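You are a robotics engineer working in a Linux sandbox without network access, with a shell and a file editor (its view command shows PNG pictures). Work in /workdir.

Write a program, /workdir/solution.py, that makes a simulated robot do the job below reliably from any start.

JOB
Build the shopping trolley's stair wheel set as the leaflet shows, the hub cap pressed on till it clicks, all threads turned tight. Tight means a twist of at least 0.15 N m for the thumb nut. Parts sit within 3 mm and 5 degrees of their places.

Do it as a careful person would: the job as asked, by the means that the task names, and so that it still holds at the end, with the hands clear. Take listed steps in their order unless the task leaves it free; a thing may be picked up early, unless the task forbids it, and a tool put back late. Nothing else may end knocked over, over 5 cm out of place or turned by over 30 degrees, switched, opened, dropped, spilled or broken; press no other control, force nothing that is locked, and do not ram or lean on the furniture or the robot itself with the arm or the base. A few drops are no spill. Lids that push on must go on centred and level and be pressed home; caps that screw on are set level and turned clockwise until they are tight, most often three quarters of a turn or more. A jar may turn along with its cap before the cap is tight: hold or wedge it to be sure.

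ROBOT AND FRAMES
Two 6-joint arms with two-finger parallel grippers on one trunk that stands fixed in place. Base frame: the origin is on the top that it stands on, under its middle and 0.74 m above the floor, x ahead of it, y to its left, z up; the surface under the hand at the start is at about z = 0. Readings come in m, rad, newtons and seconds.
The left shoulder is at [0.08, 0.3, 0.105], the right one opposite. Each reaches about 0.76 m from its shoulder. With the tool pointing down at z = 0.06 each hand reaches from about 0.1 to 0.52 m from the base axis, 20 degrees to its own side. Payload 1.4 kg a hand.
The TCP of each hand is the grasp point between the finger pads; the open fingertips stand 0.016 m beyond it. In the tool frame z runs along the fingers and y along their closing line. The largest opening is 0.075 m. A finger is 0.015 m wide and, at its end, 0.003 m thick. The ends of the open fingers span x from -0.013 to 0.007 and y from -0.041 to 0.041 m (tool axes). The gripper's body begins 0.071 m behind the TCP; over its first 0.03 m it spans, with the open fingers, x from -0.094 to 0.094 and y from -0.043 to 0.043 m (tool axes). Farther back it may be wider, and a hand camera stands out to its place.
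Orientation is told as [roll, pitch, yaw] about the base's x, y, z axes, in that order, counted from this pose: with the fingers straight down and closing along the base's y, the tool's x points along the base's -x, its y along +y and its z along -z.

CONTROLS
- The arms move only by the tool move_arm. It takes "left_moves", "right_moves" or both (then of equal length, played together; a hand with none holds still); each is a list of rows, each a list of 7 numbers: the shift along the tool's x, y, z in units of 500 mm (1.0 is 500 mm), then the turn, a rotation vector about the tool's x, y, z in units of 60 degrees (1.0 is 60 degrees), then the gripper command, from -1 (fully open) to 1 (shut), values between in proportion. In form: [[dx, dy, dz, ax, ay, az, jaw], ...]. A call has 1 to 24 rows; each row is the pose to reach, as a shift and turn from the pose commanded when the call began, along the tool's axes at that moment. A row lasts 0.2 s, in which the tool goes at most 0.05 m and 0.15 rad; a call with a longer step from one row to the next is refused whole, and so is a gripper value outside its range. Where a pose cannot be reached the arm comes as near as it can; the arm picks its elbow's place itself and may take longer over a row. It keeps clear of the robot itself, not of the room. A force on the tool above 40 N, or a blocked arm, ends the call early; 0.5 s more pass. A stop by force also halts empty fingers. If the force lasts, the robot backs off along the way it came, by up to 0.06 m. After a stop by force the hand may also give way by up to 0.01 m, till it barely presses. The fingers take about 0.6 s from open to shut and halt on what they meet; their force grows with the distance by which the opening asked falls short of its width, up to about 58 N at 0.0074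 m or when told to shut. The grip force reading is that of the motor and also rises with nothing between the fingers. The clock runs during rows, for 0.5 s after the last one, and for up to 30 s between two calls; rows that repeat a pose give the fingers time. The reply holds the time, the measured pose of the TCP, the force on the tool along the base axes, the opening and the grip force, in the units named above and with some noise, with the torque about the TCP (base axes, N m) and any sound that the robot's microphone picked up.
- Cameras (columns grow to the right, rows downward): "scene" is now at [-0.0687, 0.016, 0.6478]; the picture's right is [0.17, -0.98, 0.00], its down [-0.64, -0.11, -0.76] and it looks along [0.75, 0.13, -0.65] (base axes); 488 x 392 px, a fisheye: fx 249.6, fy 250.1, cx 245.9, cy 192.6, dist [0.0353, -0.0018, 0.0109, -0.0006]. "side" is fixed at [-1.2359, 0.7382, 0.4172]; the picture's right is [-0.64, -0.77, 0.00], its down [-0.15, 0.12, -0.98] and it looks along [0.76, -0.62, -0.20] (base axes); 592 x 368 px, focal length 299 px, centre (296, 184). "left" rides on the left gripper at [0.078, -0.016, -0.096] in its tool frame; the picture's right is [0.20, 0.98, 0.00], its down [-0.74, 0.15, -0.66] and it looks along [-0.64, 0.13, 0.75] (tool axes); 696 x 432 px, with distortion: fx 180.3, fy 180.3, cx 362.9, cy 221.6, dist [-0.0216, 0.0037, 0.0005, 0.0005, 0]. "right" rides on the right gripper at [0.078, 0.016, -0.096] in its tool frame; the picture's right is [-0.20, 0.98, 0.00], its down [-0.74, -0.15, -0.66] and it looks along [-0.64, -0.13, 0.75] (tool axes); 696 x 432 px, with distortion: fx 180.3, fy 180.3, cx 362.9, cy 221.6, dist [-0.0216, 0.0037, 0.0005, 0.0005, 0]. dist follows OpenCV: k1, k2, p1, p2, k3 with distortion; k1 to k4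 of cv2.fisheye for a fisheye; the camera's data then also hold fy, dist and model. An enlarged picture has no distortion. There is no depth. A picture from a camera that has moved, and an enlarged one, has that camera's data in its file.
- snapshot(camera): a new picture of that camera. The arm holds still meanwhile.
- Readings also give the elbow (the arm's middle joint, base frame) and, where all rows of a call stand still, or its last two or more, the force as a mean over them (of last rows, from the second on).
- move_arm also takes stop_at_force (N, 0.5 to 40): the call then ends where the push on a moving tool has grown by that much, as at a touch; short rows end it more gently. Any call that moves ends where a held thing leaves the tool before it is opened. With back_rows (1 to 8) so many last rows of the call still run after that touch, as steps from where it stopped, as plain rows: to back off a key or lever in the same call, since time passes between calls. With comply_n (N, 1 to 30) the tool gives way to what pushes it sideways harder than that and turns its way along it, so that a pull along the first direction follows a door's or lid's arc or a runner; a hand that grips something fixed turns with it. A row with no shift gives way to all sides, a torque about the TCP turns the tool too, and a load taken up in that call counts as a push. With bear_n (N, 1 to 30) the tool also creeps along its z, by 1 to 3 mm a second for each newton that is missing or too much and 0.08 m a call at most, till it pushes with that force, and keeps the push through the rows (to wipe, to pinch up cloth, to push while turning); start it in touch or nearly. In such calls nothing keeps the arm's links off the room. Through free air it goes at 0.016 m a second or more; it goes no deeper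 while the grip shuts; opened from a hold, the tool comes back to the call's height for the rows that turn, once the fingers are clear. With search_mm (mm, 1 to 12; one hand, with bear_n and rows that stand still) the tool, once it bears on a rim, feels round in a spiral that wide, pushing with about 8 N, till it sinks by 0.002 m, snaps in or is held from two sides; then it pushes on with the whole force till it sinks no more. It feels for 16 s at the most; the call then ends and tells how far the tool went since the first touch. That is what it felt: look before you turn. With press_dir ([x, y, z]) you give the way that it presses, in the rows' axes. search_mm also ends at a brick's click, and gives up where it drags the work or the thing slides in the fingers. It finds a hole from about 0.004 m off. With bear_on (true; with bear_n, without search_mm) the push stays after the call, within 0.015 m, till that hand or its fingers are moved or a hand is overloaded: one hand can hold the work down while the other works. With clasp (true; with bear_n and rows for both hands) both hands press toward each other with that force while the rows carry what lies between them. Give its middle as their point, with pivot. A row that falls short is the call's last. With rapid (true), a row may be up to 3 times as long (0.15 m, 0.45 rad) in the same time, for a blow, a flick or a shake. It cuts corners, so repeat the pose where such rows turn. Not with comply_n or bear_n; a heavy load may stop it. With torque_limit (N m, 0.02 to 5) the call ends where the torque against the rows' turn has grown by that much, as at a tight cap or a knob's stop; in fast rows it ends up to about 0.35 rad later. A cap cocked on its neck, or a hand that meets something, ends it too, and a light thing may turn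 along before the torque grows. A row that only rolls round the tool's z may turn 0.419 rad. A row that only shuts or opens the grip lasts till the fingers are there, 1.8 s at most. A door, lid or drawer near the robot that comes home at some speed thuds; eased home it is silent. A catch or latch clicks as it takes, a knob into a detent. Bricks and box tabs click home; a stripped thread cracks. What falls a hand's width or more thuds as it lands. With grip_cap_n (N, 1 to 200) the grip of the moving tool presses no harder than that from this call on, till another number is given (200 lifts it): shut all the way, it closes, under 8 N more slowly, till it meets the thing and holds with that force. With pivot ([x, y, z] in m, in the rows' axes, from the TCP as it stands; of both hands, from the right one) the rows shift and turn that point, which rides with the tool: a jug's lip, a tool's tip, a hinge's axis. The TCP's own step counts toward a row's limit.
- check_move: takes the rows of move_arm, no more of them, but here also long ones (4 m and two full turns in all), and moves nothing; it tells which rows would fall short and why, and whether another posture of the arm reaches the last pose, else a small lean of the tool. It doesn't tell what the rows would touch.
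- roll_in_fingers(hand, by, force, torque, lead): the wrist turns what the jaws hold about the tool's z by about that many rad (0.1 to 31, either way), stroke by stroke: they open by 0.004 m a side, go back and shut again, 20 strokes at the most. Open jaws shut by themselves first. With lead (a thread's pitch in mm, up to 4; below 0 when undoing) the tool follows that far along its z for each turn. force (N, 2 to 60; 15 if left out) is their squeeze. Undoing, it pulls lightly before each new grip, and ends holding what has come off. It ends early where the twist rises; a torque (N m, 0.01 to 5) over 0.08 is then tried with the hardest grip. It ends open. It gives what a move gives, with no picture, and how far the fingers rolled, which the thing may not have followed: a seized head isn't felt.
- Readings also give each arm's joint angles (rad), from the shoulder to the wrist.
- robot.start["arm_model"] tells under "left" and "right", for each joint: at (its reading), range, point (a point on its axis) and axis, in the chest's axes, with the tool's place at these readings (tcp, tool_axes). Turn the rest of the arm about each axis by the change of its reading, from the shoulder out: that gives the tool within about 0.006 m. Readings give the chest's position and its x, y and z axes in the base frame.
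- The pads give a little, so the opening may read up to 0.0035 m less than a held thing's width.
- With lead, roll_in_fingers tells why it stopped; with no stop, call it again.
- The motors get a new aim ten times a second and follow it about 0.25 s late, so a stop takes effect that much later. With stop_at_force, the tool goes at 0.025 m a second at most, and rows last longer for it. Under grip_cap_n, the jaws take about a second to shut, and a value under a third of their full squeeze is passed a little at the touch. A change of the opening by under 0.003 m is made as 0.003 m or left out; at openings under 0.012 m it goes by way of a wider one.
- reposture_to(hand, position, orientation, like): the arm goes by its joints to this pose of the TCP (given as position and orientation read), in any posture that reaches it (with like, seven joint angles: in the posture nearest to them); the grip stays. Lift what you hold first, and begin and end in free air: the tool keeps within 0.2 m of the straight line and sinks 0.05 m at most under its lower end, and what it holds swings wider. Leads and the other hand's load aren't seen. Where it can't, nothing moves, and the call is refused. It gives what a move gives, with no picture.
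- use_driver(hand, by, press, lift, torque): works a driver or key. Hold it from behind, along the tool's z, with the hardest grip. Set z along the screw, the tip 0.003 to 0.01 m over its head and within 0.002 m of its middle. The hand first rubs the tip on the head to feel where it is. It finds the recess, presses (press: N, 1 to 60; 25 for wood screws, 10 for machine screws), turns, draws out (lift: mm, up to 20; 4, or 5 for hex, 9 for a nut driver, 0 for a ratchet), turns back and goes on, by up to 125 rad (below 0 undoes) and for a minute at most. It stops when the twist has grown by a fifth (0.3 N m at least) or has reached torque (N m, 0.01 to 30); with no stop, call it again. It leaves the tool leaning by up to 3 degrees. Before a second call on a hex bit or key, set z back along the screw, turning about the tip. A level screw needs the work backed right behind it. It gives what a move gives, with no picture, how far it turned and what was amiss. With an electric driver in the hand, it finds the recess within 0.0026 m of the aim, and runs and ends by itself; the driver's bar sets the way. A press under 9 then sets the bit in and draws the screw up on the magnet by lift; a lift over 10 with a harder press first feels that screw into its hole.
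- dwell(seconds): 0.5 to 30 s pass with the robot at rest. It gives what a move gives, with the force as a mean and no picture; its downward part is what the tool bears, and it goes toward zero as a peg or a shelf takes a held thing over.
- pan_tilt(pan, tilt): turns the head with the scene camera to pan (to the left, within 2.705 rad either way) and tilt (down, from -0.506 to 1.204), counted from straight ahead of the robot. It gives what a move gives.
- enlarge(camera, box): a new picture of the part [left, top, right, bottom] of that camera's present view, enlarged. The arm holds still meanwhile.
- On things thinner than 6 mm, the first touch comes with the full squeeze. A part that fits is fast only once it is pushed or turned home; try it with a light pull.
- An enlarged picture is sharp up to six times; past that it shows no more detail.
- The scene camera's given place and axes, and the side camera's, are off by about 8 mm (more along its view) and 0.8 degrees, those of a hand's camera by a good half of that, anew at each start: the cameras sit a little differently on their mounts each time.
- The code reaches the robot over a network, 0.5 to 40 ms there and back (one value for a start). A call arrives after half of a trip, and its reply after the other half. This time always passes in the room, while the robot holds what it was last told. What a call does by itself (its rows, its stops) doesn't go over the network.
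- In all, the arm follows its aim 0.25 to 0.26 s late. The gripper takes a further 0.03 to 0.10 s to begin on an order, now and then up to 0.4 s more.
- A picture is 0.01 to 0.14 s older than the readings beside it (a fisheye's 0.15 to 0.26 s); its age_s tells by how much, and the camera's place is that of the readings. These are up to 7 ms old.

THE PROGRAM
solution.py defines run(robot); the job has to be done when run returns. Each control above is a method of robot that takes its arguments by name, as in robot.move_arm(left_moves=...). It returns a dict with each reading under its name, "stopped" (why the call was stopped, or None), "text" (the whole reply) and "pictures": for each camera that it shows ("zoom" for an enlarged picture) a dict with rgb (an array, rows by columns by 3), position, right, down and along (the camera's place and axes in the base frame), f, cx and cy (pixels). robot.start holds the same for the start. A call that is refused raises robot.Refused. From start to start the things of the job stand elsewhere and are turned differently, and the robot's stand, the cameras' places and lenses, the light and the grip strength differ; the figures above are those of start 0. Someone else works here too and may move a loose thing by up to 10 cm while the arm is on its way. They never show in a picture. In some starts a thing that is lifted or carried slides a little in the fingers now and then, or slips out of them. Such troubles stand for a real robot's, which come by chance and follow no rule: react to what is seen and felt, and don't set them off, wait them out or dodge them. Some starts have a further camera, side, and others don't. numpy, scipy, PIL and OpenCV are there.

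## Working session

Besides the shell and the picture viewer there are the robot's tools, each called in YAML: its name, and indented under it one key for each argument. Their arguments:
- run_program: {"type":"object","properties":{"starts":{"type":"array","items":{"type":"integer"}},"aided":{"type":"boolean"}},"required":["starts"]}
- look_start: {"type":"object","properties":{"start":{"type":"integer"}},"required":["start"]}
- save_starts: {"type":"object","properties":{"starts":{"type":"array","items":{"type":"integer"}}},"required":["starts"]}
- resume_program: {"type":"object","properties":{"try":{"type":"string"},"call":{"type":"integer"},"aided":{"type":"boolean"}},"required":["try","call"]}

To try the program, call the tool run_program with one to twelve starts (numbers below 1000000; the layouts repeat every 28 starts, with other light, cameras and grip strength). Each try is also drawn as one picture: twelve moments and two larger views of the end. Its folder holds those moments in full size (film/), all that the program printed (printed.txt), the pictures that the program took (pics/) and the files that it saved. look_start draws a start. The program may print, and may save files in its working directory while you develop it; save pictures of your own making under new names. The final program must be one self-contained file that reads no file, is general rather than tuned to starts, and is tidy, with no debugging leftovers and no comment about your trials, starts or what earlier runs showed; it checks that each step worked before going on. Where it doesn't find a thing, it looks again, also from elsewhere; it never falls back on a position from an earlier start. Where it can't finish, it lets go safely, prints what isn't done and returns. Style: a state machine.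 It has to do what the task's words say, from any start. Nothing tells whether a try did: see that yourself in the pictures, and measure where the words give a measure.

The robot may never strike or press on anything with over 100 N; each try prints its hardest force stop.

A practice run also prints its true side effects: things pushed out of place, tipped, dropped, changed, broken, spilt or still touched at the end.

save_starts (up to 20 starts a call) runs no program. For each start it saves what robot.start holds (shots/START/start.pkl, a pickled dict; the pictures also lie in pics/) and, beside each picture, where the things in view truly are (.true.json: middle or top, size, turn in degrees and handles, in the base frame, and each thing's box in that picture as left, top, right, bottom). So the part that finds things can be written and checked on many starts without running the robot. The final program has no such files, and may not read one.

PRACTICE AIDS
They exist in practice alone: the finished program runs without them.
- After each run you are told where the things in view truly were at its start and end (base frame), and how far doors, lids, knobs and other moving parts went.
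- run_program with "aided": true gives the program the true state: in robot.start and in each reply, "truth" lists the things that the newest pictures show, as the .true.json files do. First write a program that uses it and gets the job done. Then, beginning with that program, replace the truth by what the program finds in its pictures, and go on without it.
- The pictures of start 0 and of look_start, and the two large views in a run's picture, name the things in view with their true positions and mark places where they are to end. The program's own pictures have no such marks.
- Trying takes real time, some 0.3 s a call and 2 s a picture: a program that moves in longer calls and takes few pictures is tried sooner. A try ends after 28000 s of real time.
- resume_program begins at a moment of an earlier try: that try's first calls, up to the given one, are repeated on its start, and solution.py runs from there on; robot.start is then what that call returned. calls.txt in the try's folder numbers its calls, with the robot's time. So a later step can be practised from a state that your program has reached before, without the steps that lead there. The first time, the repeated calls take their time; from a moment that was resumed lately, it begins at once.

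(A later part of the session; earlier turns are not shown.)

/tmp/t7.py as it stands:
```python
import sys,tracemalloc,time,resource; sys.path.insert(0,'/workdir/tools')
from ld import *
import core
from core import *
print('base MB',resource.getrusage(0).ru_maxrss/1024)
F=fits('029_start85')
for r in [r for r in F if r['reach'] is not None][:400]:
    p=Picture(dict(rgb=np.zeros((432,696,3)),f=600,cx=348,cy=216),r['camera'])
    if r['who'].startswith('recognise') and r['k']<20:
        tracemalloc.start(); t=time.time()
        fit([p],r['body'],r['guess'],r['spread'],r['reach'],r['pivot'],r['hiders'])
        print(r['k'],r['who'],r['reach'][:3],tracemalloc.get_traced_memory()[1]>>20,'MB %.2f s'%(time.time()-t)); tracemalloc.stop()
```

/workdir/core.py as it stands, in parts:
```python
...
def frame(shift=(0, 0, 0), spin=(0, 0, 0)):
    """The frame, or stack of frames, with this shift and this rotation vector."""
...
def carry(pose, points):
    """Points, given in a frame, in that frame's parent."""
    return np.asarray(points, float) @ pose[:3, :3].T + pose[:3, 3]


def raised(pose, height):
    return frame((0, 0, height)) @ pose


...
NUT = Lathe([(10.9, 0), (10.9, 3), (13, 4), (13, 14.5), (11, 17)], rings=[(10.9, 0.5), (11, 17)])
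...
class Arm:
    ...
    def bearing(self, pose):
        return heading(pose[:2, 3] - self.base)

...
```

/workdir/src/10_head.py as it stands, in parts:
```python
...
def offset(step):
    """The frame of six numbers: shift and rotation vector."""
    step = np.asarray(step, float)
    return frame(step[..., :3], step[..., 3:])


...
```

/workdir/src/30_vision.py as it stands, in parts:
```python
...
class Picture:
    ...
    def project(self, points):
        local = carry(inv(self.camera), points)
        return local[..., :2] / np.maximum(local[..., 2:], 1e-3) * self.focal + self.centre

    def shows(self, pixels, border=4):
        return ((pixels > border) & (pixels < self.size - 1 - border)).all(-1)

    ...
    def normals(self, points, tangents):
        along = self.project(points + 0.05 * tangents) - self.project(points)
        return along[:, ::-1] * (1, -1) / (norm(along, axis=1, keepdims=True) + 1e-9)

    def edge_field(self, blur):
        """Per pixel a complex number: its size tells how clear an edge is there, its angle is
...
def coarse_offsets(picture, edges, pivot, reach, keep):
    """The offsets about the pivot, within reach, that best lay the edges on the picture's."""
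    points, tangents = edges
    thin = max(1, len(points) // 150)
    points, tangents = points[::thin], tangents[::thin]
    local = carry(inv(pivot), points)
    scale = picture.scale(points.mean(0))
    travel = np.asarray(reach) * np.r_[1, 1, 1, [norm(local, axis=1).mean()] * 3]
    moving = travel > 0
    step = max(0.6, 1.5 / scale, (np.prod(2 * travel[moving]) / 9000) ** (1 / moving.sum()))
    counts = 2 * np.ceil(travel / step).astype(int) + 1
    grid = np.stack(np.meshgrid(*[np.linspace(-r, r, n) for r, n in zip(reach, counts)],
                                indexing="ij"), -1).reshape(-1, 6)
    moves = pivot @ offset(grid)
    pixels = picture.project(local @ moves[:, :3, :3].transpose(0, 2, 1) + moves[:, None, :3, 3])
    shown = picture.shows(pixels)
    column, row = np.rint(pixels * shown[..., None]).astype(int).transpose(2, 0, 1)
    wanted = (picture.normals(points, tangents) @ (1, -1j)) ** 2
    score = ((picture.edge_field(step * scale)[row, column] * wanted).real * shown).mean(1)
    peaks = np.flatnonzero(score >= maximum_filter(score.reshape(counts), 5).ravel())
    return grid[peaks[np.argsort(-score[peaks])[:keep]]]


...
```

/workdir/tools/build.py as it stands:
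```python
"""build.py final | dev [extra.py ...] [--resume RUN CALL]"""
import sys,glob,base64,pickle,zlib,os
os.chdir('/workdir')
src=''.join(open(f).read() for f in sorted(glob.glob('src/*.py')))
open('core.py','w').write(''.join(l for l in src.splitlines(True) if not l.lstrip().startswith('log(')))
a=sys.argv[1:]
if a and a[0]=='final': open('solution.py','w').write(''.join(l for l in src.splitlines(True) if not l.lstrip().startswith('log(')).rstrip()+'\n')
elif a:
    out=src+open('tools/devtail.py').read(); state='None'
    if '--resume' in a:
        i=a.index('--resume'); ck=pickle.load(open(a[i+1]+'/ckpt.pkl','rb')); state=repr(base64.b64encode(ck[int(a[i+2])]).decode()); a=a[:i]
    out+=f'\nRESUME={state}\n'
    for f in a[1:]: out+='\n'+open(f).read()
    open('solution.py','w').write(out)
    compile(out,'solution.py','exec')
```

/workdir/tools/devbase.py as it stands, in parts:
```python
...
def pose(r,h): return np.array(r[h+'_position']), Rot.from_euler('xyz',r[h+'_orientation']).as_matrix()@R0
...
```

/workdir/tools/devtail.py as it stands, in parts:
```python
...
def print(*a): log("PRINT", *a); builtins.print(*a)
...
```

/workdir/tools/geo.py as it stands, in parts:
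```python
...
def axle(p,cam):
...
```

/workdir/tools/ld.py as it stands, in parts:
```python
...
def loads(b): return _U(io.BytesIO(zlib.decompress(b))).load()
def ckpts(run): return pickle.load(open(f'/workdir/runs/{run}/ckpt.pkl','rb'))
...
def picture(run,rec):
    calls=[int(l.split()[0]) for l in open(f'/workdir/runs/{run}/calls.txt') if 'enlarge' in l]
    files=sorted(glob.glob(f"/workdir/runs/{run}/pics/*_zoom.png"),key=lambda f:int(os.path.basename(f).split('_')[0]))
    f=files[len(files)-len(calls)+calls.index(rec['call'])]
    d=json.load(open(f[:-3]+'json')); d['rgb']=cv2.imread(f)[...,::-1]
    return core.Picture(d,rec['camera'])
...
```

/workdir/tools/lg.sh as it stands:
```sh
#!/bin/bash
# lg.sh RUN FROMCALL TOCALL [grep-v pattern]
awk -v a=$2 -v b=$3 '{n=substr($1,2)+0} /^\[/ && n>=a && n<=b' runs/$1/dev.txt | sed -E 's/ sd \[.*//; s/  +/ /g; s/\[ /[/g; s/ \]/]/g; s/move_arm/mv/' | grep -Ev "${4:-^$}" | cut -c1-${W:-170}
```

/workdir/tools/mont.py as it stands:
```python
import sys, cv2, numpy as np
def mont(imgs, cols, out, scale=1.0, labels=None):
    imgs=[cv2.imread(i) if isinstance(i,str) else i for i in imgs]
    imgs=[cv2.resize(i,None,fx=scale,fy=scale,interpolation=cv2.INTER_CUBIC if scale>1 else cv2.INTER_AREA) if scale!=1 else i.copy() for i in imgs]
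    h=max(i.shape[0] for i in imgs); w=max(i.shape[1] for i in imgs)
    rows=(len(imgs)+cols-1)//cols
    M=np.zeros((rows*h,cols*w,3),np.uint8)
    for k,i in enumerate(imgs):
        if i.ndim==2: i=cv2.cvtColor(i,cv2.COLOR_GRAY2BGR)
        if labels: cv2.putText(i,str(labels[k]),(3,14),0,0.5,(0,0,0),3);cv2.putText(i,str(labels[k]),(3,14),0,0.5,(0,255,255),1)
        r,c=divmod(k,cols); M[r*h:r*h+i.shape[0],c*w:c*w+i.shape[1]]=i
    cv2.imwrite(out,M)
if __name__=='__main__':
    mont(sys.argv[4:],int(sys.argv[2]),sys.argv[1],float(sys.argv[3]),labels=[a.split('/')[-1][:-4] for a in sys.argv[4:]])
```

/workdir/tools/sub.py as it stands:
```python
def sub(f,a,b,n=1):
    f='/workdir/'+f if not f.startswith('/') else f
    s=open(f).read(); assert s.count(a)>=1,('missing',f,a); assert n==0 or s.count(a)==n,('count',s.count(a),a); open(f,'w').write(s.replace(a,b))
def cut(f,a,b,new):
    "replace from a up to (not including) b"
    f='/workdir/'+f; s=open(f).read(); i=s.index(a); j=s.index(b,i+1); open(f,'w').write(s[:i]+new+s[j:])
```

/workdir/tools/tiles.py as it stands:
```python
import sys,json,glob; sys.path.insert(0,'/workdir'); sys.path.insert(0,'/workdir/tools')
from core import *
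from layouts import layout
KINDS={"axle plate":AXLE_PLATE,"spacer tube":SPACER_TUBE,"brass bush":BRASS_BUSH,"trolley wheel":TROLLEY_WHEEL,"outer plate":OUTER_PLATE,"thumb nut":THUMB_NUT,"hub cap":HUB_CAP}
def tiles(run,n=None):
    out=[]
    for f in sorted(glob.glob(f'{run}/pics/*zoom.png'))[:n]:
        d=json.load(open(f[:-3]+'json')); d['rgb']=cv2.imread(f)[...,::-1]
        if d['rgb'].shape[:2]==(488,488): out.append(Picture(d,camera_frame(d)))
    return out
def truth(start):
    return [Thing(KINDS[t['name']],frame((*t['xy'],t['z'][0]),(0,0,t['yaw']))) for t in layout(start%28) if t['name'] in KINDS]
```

```bash
cd /workdir; cat > /tmp/e2.py <<'E'
import sys; sys.path.insert(0,'/workdir/tools')
from sub import *
cut('src/30_vision.py','    moves = pivot @ offset(grid)\n','    peaks = np.flatnonzero','''    field = picture.edge_field(step * scale)
    wanted = (picture.normals(points, tangents) @ (1, -1j)) ** 2

    def scores(moves):
        pixels = picture.project(local @ moves[:, :3, :3].transpose(0, 2, 1) + moves[:, None, :3, 3])
        shown = picture.shows(pixels)
        column, row = np.rint(pixels * shown[..., None]).astype(int).transpose(2, 0, 1)
        return ((field[row, column] * wanted).real * shown).mean(1)

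    score = np.concatenate([scores(pivot @ offset(grid[first:first + 500]))
                            for first in range(0, len(grid), 500)])
''')
sub('src/30_vision.py','    field = picture.edge_field(step * scale)\n','    edginess = picture.edge_field(step * scale)\n')
sub('src/30_vision.py','((field[row, column]','((edginess[row, column]')
E
python3 /tmp/e2.py; python3 tools/build.py >/dev/null; python3 /tmp/t7.py | head -5; W=200 tools/lg.sh 029_start85 840 921 "foot|STATE wind" | cut -c1-175
```

```text
base MB 96.2578125
2 recognise<add_sighting [55.  55.  13.8] 25 MB 0.51 s
4 recognise<add_sighting [25.  25.   6.2] 25 MB 0.44 s
6 recognise<add_sighting [15.  15.   3.8] 25 MB 0.50 s
8 recognise<add_sighting [15.  15.   3.8] 25 MB 0.44 s
[840 902s] mv 14 {'rapid': True} [307.6 264.2 76.6] F [1.1, -0.2, 0.1] M [0.01, 0.01, -0.01] w 39.9 0.0 
[841 903s] mv 1 {'grip_cap_n': 30} [307.9 264.1 76.6] F [-0.5, 0.3, -0.8] M [0.01, -0.03, 0.0] w 24.9 28.2 
[842 906s] mv 14 {'rapid': True} [307.7 269. 73.6] F [-1.5, 2.0, 0.9] M [-0.05, 0.04, -0.04] w 24.9 28.4 
[843 907s] mv 1 [307.5 269. 73.4] F [1.1, 0.2, 0.6] M [0.0, 0.04, 0.0] w 39.9 0.1 
[844 907s] fit 264 sight<sight_axle match 0.84 n 173 step [0.07 0.09 0.64 -0.42 -0.17 0.3]
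[844 907s] fit 265 sight_seated<leave_nut match 0.85 n 34 step [-0.02 -0.05 -0.69 0.02 -0.01 0.]
[844 907s] SITS thumb nut [-0.02 -0.05 -0.41 0.02 -0.01 0.] T(10,0,-0.5|z57 y-29)
[844 907s] NUT 57.1 55.6
[845 911s] mv 14 {'rapid': True} [307.4 264. 75.6] F [0.4, -0.9, 0.3] M [-0.02, 0.0, -0.03] w 39.9 0.1 
[846 912s] mv 2 [306.7 263.9 77.1] F [-0.4, -1.0, -1.7] M [0.0, -0.07, 0.0] w 39.9 0.0 
[847 912s] mv 2 [307.6 265.3 77.7] F [-0.5, 0.0, -0.7] M [-0.03, -0.02, 0.03] w 39.9 0.1 
[848 914s] mv 1 {'grip_cap_n': 30} [307.9 265.4 78.] F [-1.4, -0.5, -0.4] M [-0.05, -0.11, -0.01] w 24.6 28.5 
[849 917s] mv 14 {'rapid': True} [307.7 268.6 74.8] F [1.3, -0.1, 2.3] M [0.01, 0.11, 0.03] w 24.6 28.1 
[850 918s] mv 1 [307.6 268.4 73.8] F [1.2, 0.4, 0.7] M [-0.01, 0.03, -0.01] w 39.6 0.0 
[851 918s] fit 266 sight<sight_axle match 0.84 n 172 step [0.2 -0.23 0.61 -0.42 -0.25 0.]
[851 918s] fit 267 sight_seated<leave_nut match 0.90 n 36 step [0.02 -0.08 -0.55 0.03 0.01 0.]
[851 918s] SITS thumb nut [0.02 -0.08 -0.96 0.03 0.01 0.] T(11,0,-1.1|z57 y156)
[851 918s] NUT 56.5 55.0
[851 918s] STATE tighten thumb nut
[852 922s] mv 14 {'rapid': True} [308.6 264.3 76.2] F [1.5, 0.9, 1.1] M [-0.02, -0.01, -0.02] w 39.6 0.0 
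[853 923s] mv 2 [307.6 264.5 77.5] F [0.9, 0.4, 0.9] M [-0.03, -0.01, -0.02] w 39.6 0.1 
[854 924s] mv 1 {'grip_cap_n': 50} [307.8 264.6 77.5] F [2.0, -0.4, 0.1] M [0.02, 0.04, -0.06] w 24.3 49.7 
[855 925s] mv 5 {'rapid': True} [307.2 264.7 78.] F [-0.8, 0.0, 2.3] M [0.13, 0.13, 0.06] w 24.3 50.3 
[855 925s] TWIST -0.48 0.02
[856 926s] mv 5 {'rapid': True} [306.9 265.8 78.2] F [-1.2, 0.8, -0.1] M [-0.09, -0.05, 0.05] w 24.3 49.6 
[856 926s] TWIST -0.93 0.01
[857 928s] mv 5 {'rapid': True} [306.6 267. 78.1] F [-1.4, 0.3, 1.2] M [0.16, 0.09, 0.01] w 24.3 49.6 
[857 928s] TWIST -1.37 -0.03
[858 930s] mv 5 {'rapid': True} [307.1 267.4 77.6] F [-1.1, -0.1, 1.0] M [0.12, -0.13, 0.03] w 24.3 50.2 
[858 930s] TWIST -1.82 -0.01
[859 931s] mv 5 {'rapid': True} [307.3 268. 76.9] F [0.5, -0.1, 0.8] M [0.03, 0.1, 0.09] w 24.3 49.7 
[859 931s] TWIST -2.26 0.05
[860 933s] mv 5 {'rapid': True} [307.8 268.4 76.1] F [0.4, 0.0, 2.4] M [0.09, -0.01, 0.06] w 24.3 50.1 
[860 933s] TWIST -2.66 0.02
[861 934s] mv 5 {'rapid': True} [307.9 268.5 74.8] F [3.0, 0.6, 1.4] M [0.04, 0.18, 0.07] w 24.3 49.8 
[861 934s] TWIST -3.05 0.03
[862 935s] mv 1 [307.4 268.8 74.4] F [0.9, -1.1, -0.2] M [0.02, 0.01, 0.02] w 40.2 0.1 
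[863 935s] fit 268 sight<sight_axle match 0.86 n 175 step [-0.38 0.12 0.45 -0.35 -0.24 -0.36]
[863 935s] fit 269 sight_seated<leave_nut match 0.94 n 31 step [0.05 -0.07 -0.51 0.04 0.01 0.]
[863 935s] SITS thumb nut [0.05 -0.07 -1.47 0.04 0.01 0.] T(11,-0,-0.8|z56 y-18)
[864 939s] mv 14 {'rapid': True} [306.9 263.7 75.1] F [1.9, 0.0, -0.8] M [0.0, 0.02, 0.0] w 40.2 0.1 
[865 940s] mv 2 [307.1 264.6 76.5] F [0.0, 0.1, -0.2] M [0.0, -0.01, -0.01] w 40.2 0.1 
[866 940s] mv 1 {'grip_cap_n': 50} [307.5 264.6 76.6] F [-3.5, -0.8, 0.5] M [-0.02, -0.05, 0.04] w 24.6 50.3 
[867 942s] mv 5 {'rapid': True} [307.4 264.3 77.] F [-1.2, -1.0, 0.9] M [0.15, 0.17, 0.18] w 24.6 50.1 
[867 942s] TWIST -0.39 0.14
[868 943s] mv 4 {'rapid': True} [306.2 263.7 77.4] F [-1.7, 0.6, 0.4] M [-0.02, -0.11, 0.12] w 24.6 49.4 
[868 943s] TWIST -0.63 0.08
[869 945s] mv 4 {'rapid': True} [305.4 264.8 77.6] F [-0.9, 0.3, 0.4] M [-0.08, 0.02, 0.15] w 24.6 49.9 
[869 945s] TWIST -0.87 0.11
[870 946s] mv 4 {'rapid': True} [303.9 264.8 77.7] F [-1.6, -1.3, 1.4] M [-0.03, 0.0, 0.12] w 24.6 50.1 
[870 946s] TWIST -1.11 0.08
[871 947s] mv 4 {'rapid': True} [303.4 265.4 77.6] F [-1.8, -0.3, 1.3] M [0.07, -0.05, 0.11] w 24.6 49.8 
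[871 947s] TWIST -1.35 0.07
[872 949s] mv 4 {'rapid': True} [302.6 266.6 77.4] F [-3.1, -0.1, -0.4] M [-0.1, -0.03, 0.12] w 24.6 49.7 
[872 949s] TWIST -1.59 0.08
[873 950s] mv 4 {'rapid': True} [303.7 268.3 76.9] F [1.7, 0.6, 1.8] M [-0.05, 0.15, 0.09] w 24.6 50.3 
[873 950s] TWIST -1.83 0.05
[874 951s] mv 4 {'rapid': True} [305.3 268.5 76.6] F [2.0, -0.3, 1.9] M [0.0, 0.0, 0.12] w 24.6 49.3 
[874 951s] TWIST -2.07 0.08
[875 953s] mv 4 {'rapid': True} [304.7 268.6 76.1] F [2.1, 0.5, 2.2] M [-0.04, 0.09, 0.14] w 24.6 50.0 
[875 953s] TWIST -2.31 0.10
[876 954s] mv 4 {'rapid': True} [306.1 270.8 75.7] F [1.8, 0.1, 1.9] M [-0.04, 0.06, 0.13] w 24.6 50.1 
[876 954s] TWIST -2.55 0.09
[877 955s] mv 4 {'rapid': True} [306.4 271.1 75.1] F [1.1, 0.6, 2.1] M [-0.05, -0.08, 0.11] w 24.6 49.3 
[877 955s] TWIST -2.79 0.07
[878 956s] mv 4 {'rapid': True} [306.5 270.7 74.6] F [1.0, -0.9, 1.3] M [0.06, 0.17, 0.12] w 24.6 50.2 
[878 956s] TWIST -3.03 0.08
[879 957s] mv 1 [306.4 270.3 73.8] F [-1.7, 0.9, -1.2] M [0.01, 0.02, 0.05] w 39.6 0.1 
[880 957s] fit 270 sight<sight_axle match 0.13 n 27 step [-1.13 0.9 -0.01 0.1 0.05 0.63]
[881 957s] fit 271 sight<sight_axle match 0.18 n 88 step [-40.78 24.83 0.21 0. -0.08 16.81]
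[882 957s] fit 272 sight<sight_axle match 0.22 n 63 step [-33.49 -33.62 -0.01 -0. 0.05 -20.45]
[883 957s] fit 273 sight<sight_axle match 0.15 n 53 step [-13.99 -24.32 -0.15 0.16 -0.06 -9.02]
[884 957s] fit 274 sight<sight_axle match 0.07 n 45 step [-29.43 -0.66 0.08 0.11 -0.14 8.08]
[885 957s] fit 275 sight<sight_axle match 0.10 n 68 step [39.64 34.15 -0.3 -0.09 -0.05 -0.69]
[886 957s] fit 276 sight<sight_axle match 0.10 n 45 step [-40.24 16.08 -0.17 -0.23 -0.11 14.3]
[887 957s] fit 277 sight<sight_axle match 0.28 n 155 step [-7.58 -33.57 0.26 -0.12 0.17 -19.81]
[888 957s] fit 278 sight<sight_axle match 0.43 n 145 step [-0.58 0.06 0.2 -0.05 -0.25 -1.1]
[889 957s] fit 279 sight<sight_axle match 0.24 n 89 step [-6.39 -3.85 0.33 -0.12 0.13 12.44]
[890 957s] fit 280 sight<sight_axle match 0.24 n 111 step [-34.54 33.86 0.04 0. -0.01 11.73]
[891 957s] fit 281 sight<sight_axle match 0.23 n 106 step [6.49 -23.62 0.08 -0.16 0.03 11.14]
[892 957s] fit 282 sight<sight_axle match 0.19 n 74 step [-39.8 5.46 0.19 -0.11 0.1 -15.44]
[893 957s] fit 283 sight<sight_axle match 0.11 n 63 step [-29.34 30.23 0.1 0.05 0.09 -18.28]
[894 957s] fit 284 sight<sight_axle match 0.14 n 63 step [-3.1 27.07 0.19 -0.08 -0.2 -5.83]
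[895 957s] fit 285 sight<sight_axle match 0.07 n 33 step [-36.64 40.39 0.21 -0.02 0. 20.07]
[896 957s] fit 286 sight<sight_axle match 0.23 n 115 step [-41.04 27.1 0.32 -0.11 0.02 -9.03]
[897 957s] fit 287 sight<sight_axle match 0.22 n 82 step [-38.07 -18.21 -0.07 0.04 0.03 9.78]
[898 957s] fit 288 sight<sight_axle match 0.24 n 101 step [-23.69 18.76 -0.03 0. -0.05 -20.57]
[899 957s] fit 289 sight<sight_axle match 0.14 n 67 step [-28.83 -12.94 0.15 -0.01 0.01 -17.35]
[900 957s] fit 290 sight<sight_axle match 0.12 n 65 step [36.28 -3.63 -0.18 0.13 0.07 -2.28]
[901 957s] fit 291 sight<sight_axle match 0.14 n 60 step [-26.14 -41.42 -0.02 -0.03 -0.05 -4.42]
[902 957s] fit 292 sight<sight_axle match 0.11 n 65 step [7.07 -17.05 0.05 0.04 -0.06 -3.67]
[903 957s] fit 293 sight<sight_axle match 0.10 n 47 step [-35.54 13.96 -0.42 -0.26 -0.06 -20.2]
[904 957s] fit 294 sight<sight_axle match 0.09 n 36 step [-33.07 -13.57 -0.15 -0.07 -0.09 7.7]
[905 957s] fit 295 sight<sight_axle match 0.71 n 400 step [22.34 -38.22 0.21 -0.5 0.3 11.44]
[906 957s] fit 296 sight<sight_axle match 0.92 n 182 step [-0.02 0.13 0.19 -0.28 0.3 -0.07]
[906 957s] fit 297 sight_seated<leave_nut match 0.87 n 41 step [-0.19 0.05 1.03 -0. -0.08 0.]
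[906 957s] SITS thumb nut [-0.19 0.05 -0.44 -0. -0.08 0.] T(11,1,0.2|z56 y-109)
[907 980s] mv 24 {'rapid': True} [399.6 246.3 76.4] F [-6.4, -0.2, -0.2] M [-0.05, 0.03, -0.1] w 39.6 0.6 
[908 983s] mv 11 {'rapid': True} [405.2 246.1 74.6] F [1.8, 0.1, 0.2] M [0.03, 0.01, -0.03] w 39.6 0.2 
[909 984s] mv 2 [405.1 245.1 75.5] F [0.8, 0.3, -0.3] M [0.01, -0.01, -0.03] w 39.6 0.4 
[910 984s] mv 2 [405.4 244.9 77.6] F [-0.5, 0.4, -0.4] M [0.07, 0.0, -0.04] w 39.6 0.0 
[911 985s] mv 1 {'grip_cap_n': 50} [405.4 244.9 77.9] F [-1.8, -0.8, -0.4] M [0.11, 0.05, -0.05] w 0.0 38.7 
[911 985s] PRINT In 'tighten': the nut is not in the fingers.
[911 985s] STATE recover thumb nut
[912 986s] mv 3 [405.1 245.8 77.1] F [1.9, 0.3, 1.1] M [0.04, 0.01, 0.04] w 0.0 38.7 
[913 988s] mv 2 [403.9 245.8 75.1] F [-0.2, -1.0, 0.2] M [0.02, 0.01, -0.02] w 0.0 38.3 
[914 988s] mv 1 [403.4 245.6 75.2] F [-0.7, 0.9, -1.0] M [0.05, -0.03, -0.01] w 14.1 0.0 
[915 990s] mv 8 [402. 246. 123.8] F [-0.3, 1.3, -1.3] M [0.01, -0.04, -0.01] w 14.1 0.0 
[916 992s] mv 3 [196.9 198.2 36.4] F [-1.8, -3.3, -0.4] M [0.01, -0.01, -0.02] w 0.0 9.2 
[917 992s] mv 2 [197.1 198.1 36.5] F [-0.7, -1.6, 0.6] M [0.0, -0.01, 0.01] w 0.0 9.5 
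[918 994s] mv 6 [195.6 196.8 70.8] F [0.2, 0.1, -0.9] M [0.04, -0.02, 0.03] w 0.0 9.7 
[919 1000s] mv 24 [412.5 -172.5 384.] F [2.0, 2.0, 1.2] M [0.04, -0.06, -0.05] w 74.4 0.1 
[920 1002s] mv 8 [369.5 -286.8 438.7] F [-0.5, -0.1, -1.1] M [0.0, -0.03, 0.02] w 74.4 0.0 
[920 1002s] STATE choose thumb nut
[920 1002s] STATE arrange 
[921 1006s] mv 18 [334.1 288. 126.7] F [1.4, 0.3, 0.5] M [0.01, 0.03, 0.02] w 14.1 0.0 
```

```bash
cd /workdir; W=200 tools/lg.sh 029_start85 681 700 "foot|STATE wind" | cut -c1-175; grep -h HOLD runs/029_start*/dev.txt | sed -E 's/  +/ /g; s/\[ /[/g' | grep "HOLD 4" | sed -E 's/.*\] \[/[/' | tr '\n' ' '
```

```text
[681 677s] fit 214 sight<sight_axle match 0.97 n 194 step [0.16 1.08 0.23 0.03 0.07 0.36]
[681 677s] arrange [8. 0.] 0.10000068267601725
[681 677s] STATE hold 
[682 679s] mv 7 [249.4 372.7 127.4] F [-1.1, -0.3, 0.2] M [0.0, 0.01, 0.03] w 39.9 0.0 
[683 684s] mv 23 [162.2 3.4 127.8] F [0.8, 1.3, 1.2] M [-0.02, -0.01, 0.02] w 75.0 0.0 
[684 684s] fit 215 calibrate_mount<hold match 0.93 n 98 step [5.58 1.58 -5.37 -0.27 0.13 -0.06]
[685 684s] fit 216 recognise<add_sighting match 0.56 n 468 step [16.58 8.61 -9.57 -0.28 0.04 -0.85]
[685 684s] fit 217 recognise<add_sighting match 0.69 n 583 step [2.75 -2.59 -1.4 -0.98 -0.94 -0.19]
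[685 684s] calibration 0.9541173350807909 [-3.57 1.75 -0.88 0.44 -2.21 -2.54 -0.04 -0.75 0.01]
[686 690s] mv 1 {'grip_cap_n': 20} [161.6 3. 125.5] F [0.1, -0.1, -0.9] M [-0.01, -0.05, -0.01] w 0.0 9.1 
[687 695s] mv 20 [175.1 171.8 187.4] F [-0.1, 0.5, -2.7] M [0.05, -0.08, 0.05] w 0.0 9.1 
[688 695s] fit 218 recognise<add_sighting match 0.75 n 505 step [4.89 9.4 7.91 -1.38 1.03 -0.54]
[688 695s] fit 219 recognise<add_sighting match 0.75 n 504 step [0.05 -0.08 -0.07 -0.02 -0.03 0.]
[688 695s] calibration 1.1319230399114475 [-2.18 1.27 -0.93 0.31 -1.28 -1.53 0.04 0.03 0.09]
[689 698s] mv 6 [200.4 231.5 171.9] F [0.6, -1.9, -0.2] M [-0.01, 0.06, 0.01] w 0.0 9.6 
[690 698s] fit 220 recognise<add_sighting match 0.75 n 451 step [-1.39 1.62 3.65 -0.18 0.37 -0.2]
[690 698s] fit 221 recognise<add_sighting match 0.75 n 449 step [-0. -0.01 -0.01 0. 0.01 -0.]
[690 698s] calibration 1.2760982785644013 [-1.39 0.89 -1.16 0.69 -0.19 -1.62 -0.05 1.23 -0.07]
[691 701s] mv 4 [203.5 232.9 138.] F [-0.2, 0.8, 0.7] M [0.0, 0.03, -0.01] w 0.0 9.3 
[692 701s] fit 222 recognise<add_sighting match 0.76 n 425 step [-0.18 1.9 1.59 -0.34 -0.13 0.08]
[692 701s] fit 223 recognise<add_sighting match 0.76 n 424 step [-0. -0. 0.01 -0.01 0.01 0.]
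[692 701s] calibration 1.4034861551023856 [-1.04 0.55 -1.13 0.69 0.38 -1.82 -0.09 1.83 -0.08]
[693 704s] mv 3 [205.6 232.8 117.4] F [-0.3, -0.4, 1.4] M [-0.03, 0.02, -0.06] w 0.0 9.7 
[694 704s] fit 224 recognise<add_sighting match 0.69 n 395 step [-0.48 0.61 -0.02 -0.37 -0.07 -0.09]
[694 704s] fit 225 recognise<add_sighting match 0.69 n 395 step [0. 0. -0. 0. -0. -0.]
[694 704s] calibration 1.306699922445501 [-0.98 0.4 -1.15 0.76 0.5 -1.89 -0.12 2.01 -0.08]
[695 707s] mv 4 [206.2 232.1 105.6] F [-0.1, 0.0, 0.7] M [0.02, 0.03, -0.03] w 0.0 9.5 
[696 708s] mv 4 [206. 232.4 96.7] F [0.4, -1.0, 0.0] M [0.04, 0.0, -0.03] w 0.0 9.4 
[697 710s] mv 8 [206.1 231.8 95.2] F [-0.5, 0.4, 2.7] M [0.04, -0.03, 0.0] w 0.0 9.6 
[697 710s] HOLD 3 [0.26 -2.13 2.25 -0.45 -0.07 -0.62] [-0.12 0.51 -3.06]
[698 713s] mv 10 [205.7 231.2 93.2] F [-0.7, 0.0, 7.2] M [0.11, 0.03, 0.0] w 0.0 8.9 
[698 713s] HOLD 4 [0.55 -4.16 2.97 -0.57 0.12 -0.76] [-0.59 -0.05 -5.1]
[698 713s] STATE choose 
[698 713s] STATE reach_nut thumb nut
[0.74 -0.41 -4.22] [0.07 -0.23 -5.18] [-0.33 -0.32 -5.67] [0.94 0.2 -3.56] [-0.34 -1.21 -4.56] [0.36 0.96 -2.2 ] [0.6 0.61 -4.24] [0.12 0.81 -2.15] [-1.38 0.8 -5.04] [-0.78 -0.12 -4.35] [-0.56 -0.05 -4.56] [-1.55 1.21 -4.49] [-1.12 0.08 -5.43] [-1.01 1.68 -4.72] [-0.59 -0.05 -5.1 ] [2.19 0.75 0.29] [0.48 1.36 0.37] [1.37 0.49 0.11] [1.42 0.88 0.17] [1.27 0.75 0.43] [1.37 0.62 -2.22] [-0.21 0.97 -2.72] [1.17 0.06 -3.16] [1.19 -0.9 -3.55] [-0.11 0.67 -4.06] [-0.22 -0.31 -3.91] 
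```

```bash
cd /workdir; ls runs/029_start85/fit*_c69[0-9].jpg runs/029_start85/fit*_c70[0-9].jpg runs/029_start85/fit*_c{787,786,780,863,880,905,906}.jpg 2>/dev/null | xargs -n1 basename | tr '\n' ' '
```

```text
fit220_c690.jpg fit221_c690.jpg fit222_c692.jpg fit223_c692.jpg fit224_c694.jpg fit225_c694.jpg fit248_c786.jpg fit249_c786.jpg fit268_c863.jpg fit269_c863.jpg fit270_c880.jpg fit295_c905.jpg fit296_c906.jpg fit297_c906.jpg 
```

```bash
cd /workdir; R=runs/029_start85; python3 tools/mont.py /tmp/m.png 2 1.0 $R/fit225_c694.jpg $R/fit248_c786.jpg $R/fit268_c863.jpg $R/fit270_c880.jpg $R/fit295_c905.jpg $R/fit296_c906.jpg; W=200 tools/lg.sh 029_start85 700 790 "foot|STATE wind|fit|SITS|mv (1|2|14) " | cut -c1-150
```

```text
[709 713s] stroke range [1.55 1.24 0.93 0.62 0.31 0. -0.31 -0.62 -0.93 -1.24 -1.55]
[710 717s] mv 18 [222.8 333.6 106.1] F [1.1, 0.6, 0.9] M [-0.02, 0.03, -0.04] w 39.9 0.1 
[712 719s] mv 3 [224.4 333.2 99.5] F [2.9, 0.6, 1.5] M [0.05, 0.12, 0.06] w 39.9 0.0 
[714 721s] mv 5 {'rapid': True} [224.7 333.3 83.3] F [0.1, 0.0, 0.8] M [0.0, 0.03, 0.03] w 39.9 0.1 
[718 727s] NUT 60.8 60.0
[725 738s] NUT 60.2 59.3
[730 748s] NUT 59.6 58.6
[736 758s] NUT 59.0 58.2
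[741 767s] NUT 58.4 57.5
[748 778s] NUT 57.7 56.8
[755 790s] NUT 57.1 56.1
[761 800s] NUT 56.5 55.5
[761 800s] STATE tighten thumb nut
[765 807s] mv 5 {'rapid': True} [220.5 334.8 77.4] F [0.0, -0.8, 1.2] M [0.18, 0.12, 0.04] w 24.9 50.5 
[765 807s] TWIST -0.48 -0.00
[766 808s] mv 5 {'rapid': True} [219.5 335.4 77.4] F [-1.3, 0.0, 0.1] M [0.03, 0.21, 0.02] w 24.9 49.7 
[766 808s] TWIST -0.96 -0.02
[767 810s] mv 5 {'rapid': True} [219.1 336.6 77.] F [-0.6, 0.2, 0.5] M [0.23, 0.13, 0.07] w 24.9 49.8 
[767 810s] TWIST -1.44 0.03
[768 812s] mv 5 {'rapid': True} [218.6 338.1 76.6] F [-0.4, 1.7, 1.9] M [-0.28, -0.03, 0.1] w 24.9 49.7 
[768 812s] TWIST -1.88 0.06
[769 813s] mv 5 {'rapid': True} [218.8 339. 76.] F [1.1, 1.3, 0.6] M [-0.2, 0.17, 0.06] w 24.9 49.6 
[769 813s] TWIST -2.26 0.01
[770 814s] mv 5 {'rapid': True} [219.1 339.8 75.1] F [2.1, 1.8, 2.2] M [-0.06, -0.04, 0.02] w 24.9 50.4 
[770 814s] TWIST -2.65 -0.02
[771 816s] mv 5 {'rapid': True} [219.3 340.1 74.] F [2.0, 1.2, 0.0] M [-0.12, 0.19, 0.1] w 24.9 49.9 
[771 816s] TWIST -3.03 0.06
[778 825s] mv 5 {'rapid': True} [221.1 335.1 78.8] F [-0.8, 1.2, 2.8] M [0.01, 0.04, 0.2] w 24.6 50.1 
[778 825s] TWIST -0.39 0.16
[779 826s] mv 4 {'rapid': True} [223.3 335.7 78.9] F [0.8, -0.2, 1.1] M [0.01, 0.08, 0.24] w 24.3 49.9 
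[779 826s] TWIST -0.60 0.20
[780 827s] mv 4 {'rapid': True} [226.5 335.6 78.9] F [1.4, 0.2, 1.7] M [0.14, 0.23, 0.29] w 24.3 50.2 
[780 827s] TWIST -0.75 0.24
[781 829s] mv 4 {'rapid': True} [228.3 335.4 78.8] F [3.7, -0.6, 1.8] M [0.15, 0.23, 0.36] w 24.3 50.5 
[782 830s] dwell {'seconds': 0.5} [228.4 335.4 78.7] F [2.9, -0.8, 1.9] M [0.2, 0.22, 0.31] w 24.3 50.4 
[782 830s] TWIST -0.87 0.27
[787 833s] mv 5 [225.7 336.4 105.9] F [-0.2, -0.4, -0.7] M [0.03, 0.0, -0.02] w 40.2 0.1 
[787 833s] STATE choose thumb nut
[787 833s] STATE reach_nut thumb nut
```

View /tmp/m.png

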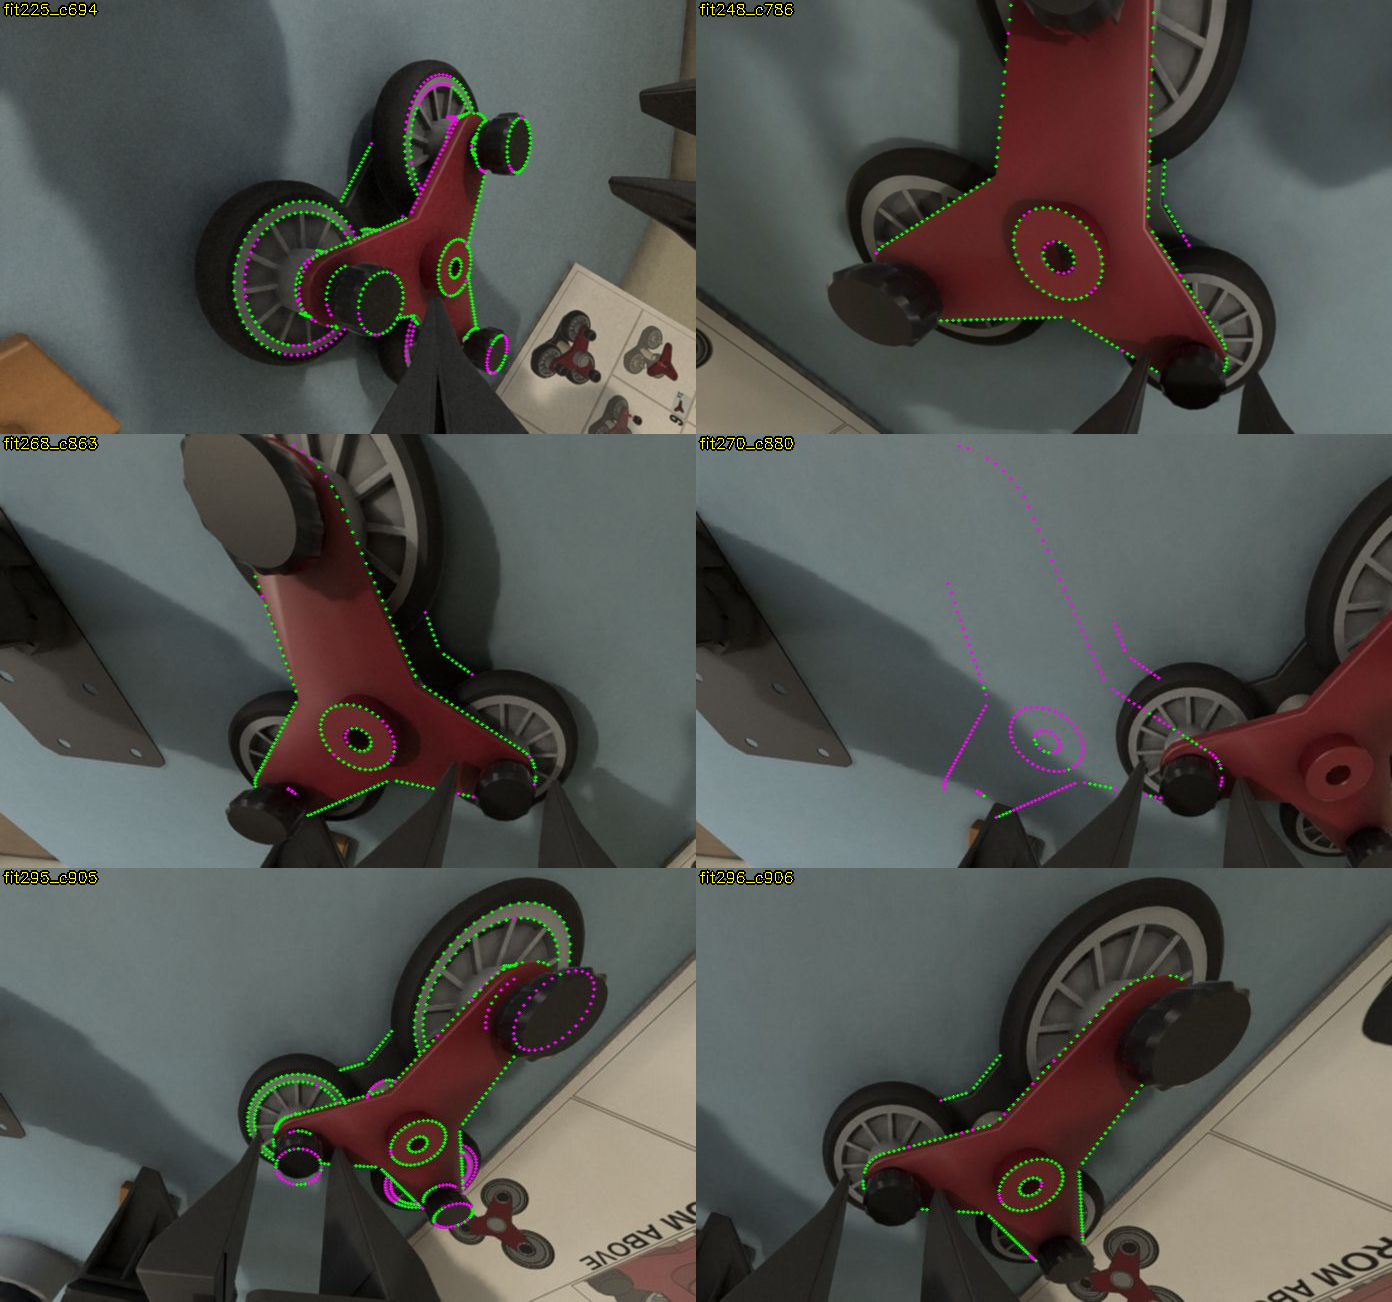

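```bash
cd /workdir; cat > /tmp/t8.py <<'E'
import sys; sys.path.insert(0,'/workdir/tools')
from ld import *
import core
from core import *
for run in sorted(glob.glob('runs/029_start*')):
    run=os.path.basename(run)
    if run.endswith('92'): continue
    ck=ckpts(run); out=[]; first=None
    for c in sorted(ck):
        j,name,_=loads(ck[c])
        if j.pressed is None:
            if out: print(run[9:],' '.join(out[:1]+out[1:][::3]+out[-1:]))
            out=[]; continue
        top=j.axle.pose@raised(j.pressed.pose,NUT.height)
        tip=carry(j.helper.tool,(1.5,0,15))
        d=carry(frame(spin=(0,0,-j.helper.bearing(top))),tip-top[:3,3])
        out.append('%s%d(%.0f,%.0f,%.0f|%.0f)'%(name[0],c,*d,j.helper.push))
E
python3 /tmp/t8.py
```

```text
102 r735(2,-1,-2|8) w749(3,0,-2|8) w766(0,-1,-2|7) w783(0,-0,-2|8) r819(2,-2,-3|6) w845(-1,-2,-2|6) w863(-1,-3,-2|6) t881(-1,-2,-2|8) u903(0,-2,-2|7)
102 r938(2,-0,-3|7) w953(1,2,-3|7) w970(1,-1,-3|6) w990(1,-1,-3|6) u1028(3,-1,-3|6) u1028(3,-1,-3|6)
103 r676(1,0,-3|7) w691(3,2,-3|7) w708(1,1,-3|7) w726(2,1,-3|8) r760(3,0,-3|7) w785(0,-0,-3|7) w801(1,-1,-4|8) t818(1,-1,-4|7) u839(3,0,-3|7)
103 r876(2,-1,-1|7) w890(2,1,-2|7) w908(1,0,-1|8) w925(1,1,-1|7) u959(3,-1,-2|7) u959(3,-1,-2|7)
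104 r697(0,0,-2|9) w711(2,1,-2|7) w730(1,-1,-2|7) w748(1,-1,-2|6) r783(2,-2,-2|7) w811(0,-2,-2|6) w829(0,-2,-2|6) t848(0,-2,-2|7) u872(2,-2,-1|7)
104 r909(3,-0,0|6) w923(3,1,0|7) w942(2,-1,0|6) w960(2,-1,0|7) u994(4,-1,-0|6) u994(4,-1,-0|6)
105 r741(3,-0,-2|6) w757(5,1,-2|7) w775(1,1,-2|7) w793(1,1,-1|7) r829(3,-1,-1|7) w857(1,0,-1|7) w874(0,0,-1|6) t890(1,-0,-1|8) u914(4,-4,-2|6)
105 r950(3,0,0|5) w964(3,0,-0|7) w982(1,-0,-0|7) w997(1,0,0|8) u1029(4,-5,-0|7) u1029(4,-5,-0|7)
107 r772(2,2,-3|6) w788(1,3,-3|7) w806(0,2,-3|7) w824(-0,2,-3|7) r857(2,2,-2|7) w885(1,2,-2|8) w900(2,1,-3|7) t915(1,2,-3|7) u937(2,1,-3|7)
107 r974(1,1,-2|6) w989(0,3,-3|6) w1005(0,1,-3|7) w1023(-0,1,-2|7) u1061(0,-0,-3|7) u1061(0,-0,-3|7)
83 r709(2,1,-2|7) w724(3,2,-2|7) w740(1,0,-2|7) w757(1,0,-2|6) r787(2,-1,-2|8) w812(-1,-2,-2|8) w829(0,-2,-2|6) t847(-1,-1,-2|7) u873(2,-4,-3|7)
83 r906(2,2,-2|8) w921(3,4,-2|8) w939(1,1,-2|7) w956(1,1,-2|7) u987(4,1,-3|8) u987(4,1,-3|8)
84 r704(2,1,-3|7) w719(1,2,-3|7) w736(1,-0,-3|7) w754(1,0,-3|7) r789(3,1,-3|7) w815(1,0,-3|7) w833(1,1,-3|8) t851(1,0,-3|7) u871(2,0,-3|7)
84 r905(3,2,-2|7) w919(3,3,-3|7) w935(3,1,-3|7) w953(3,1,-2|7) u988(4,3,-2|7) u988(4,3,-2|7)
85 r698(2,1,-3|7) w713(2,2,-2|6) w730(1,0,-3|7) w748(1,0,-3|6) r787(3,-2,-3|7) w814(-24,4,-43|2) w833(-24,2,-43|3) t851(-24,1,-43|3) r911(-105,73,-59|2)
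85 r1002(4,-2,3|9) w1017(5,-0,3|8) r1020(10,4,13|1)
85 r1047(3,0,3|7) w1064(5,2,4|8) r1069(10,6,14|-1)
85 r1096(3,-1,3|7) w1112(5,1,3|8) r1117(9,7,13|1)
85 r1144(3,-1,3|6) w1160(6,-1,3|7) r1165(10,4,13|0)
86 r774(3,-1,0|6) w790(4,1,0|7) w807(2,-0,0|7) w826(2,0,0|7) r862(3,-2,-0|6) w890(2,-2,-0|6) w907(1,-1,-0|7) t926(1,-1,-0|8) u949(4,-3,0|6)
86 r982(2,1,-0|11) w997(5,1,-1|9) w1018(3,0,-1|8) w1034(3,0,-1|9) u1078(6,-2,-1|8) u1078(6,-2,-1|8)
96 r754(2,-1,-1|7) w769(4,1,-1|7) w789(2,-1,-1|8) w809(2,-1,-1|7) r844(3,-3,-1|7) w871(2,-2,-1|6) w889(1,-2,-1|6) t907(1,-3,-0|7) u931(5,-5,-1|7)
96 r968(1,-1,-1|7) w983(1,0,-2|8) w1003(-0,-1,-1|8) w1022(-0,-1,-1|8) u1057(3,5,-1|8) u1057(3,5,-1|8)
98 r708(2,0,-2|7) w722(4,1,-2|8) w739(2,-0,-1|7) w757(2,-0,-1|8) r790(3,-2,-2|6) w816(1,-2,-1|7) w834(1,-2,-1|7) t852(2,-2,-2|7) u876(3,-6,-2|6)
98 r912(1,0,-2|7) w927(1,2,-2|7) w946(1,0,-2|8) w964(1,0,-2|7) u1001(2,-1,-2|8) u1001(2,-1,-2|8)
```

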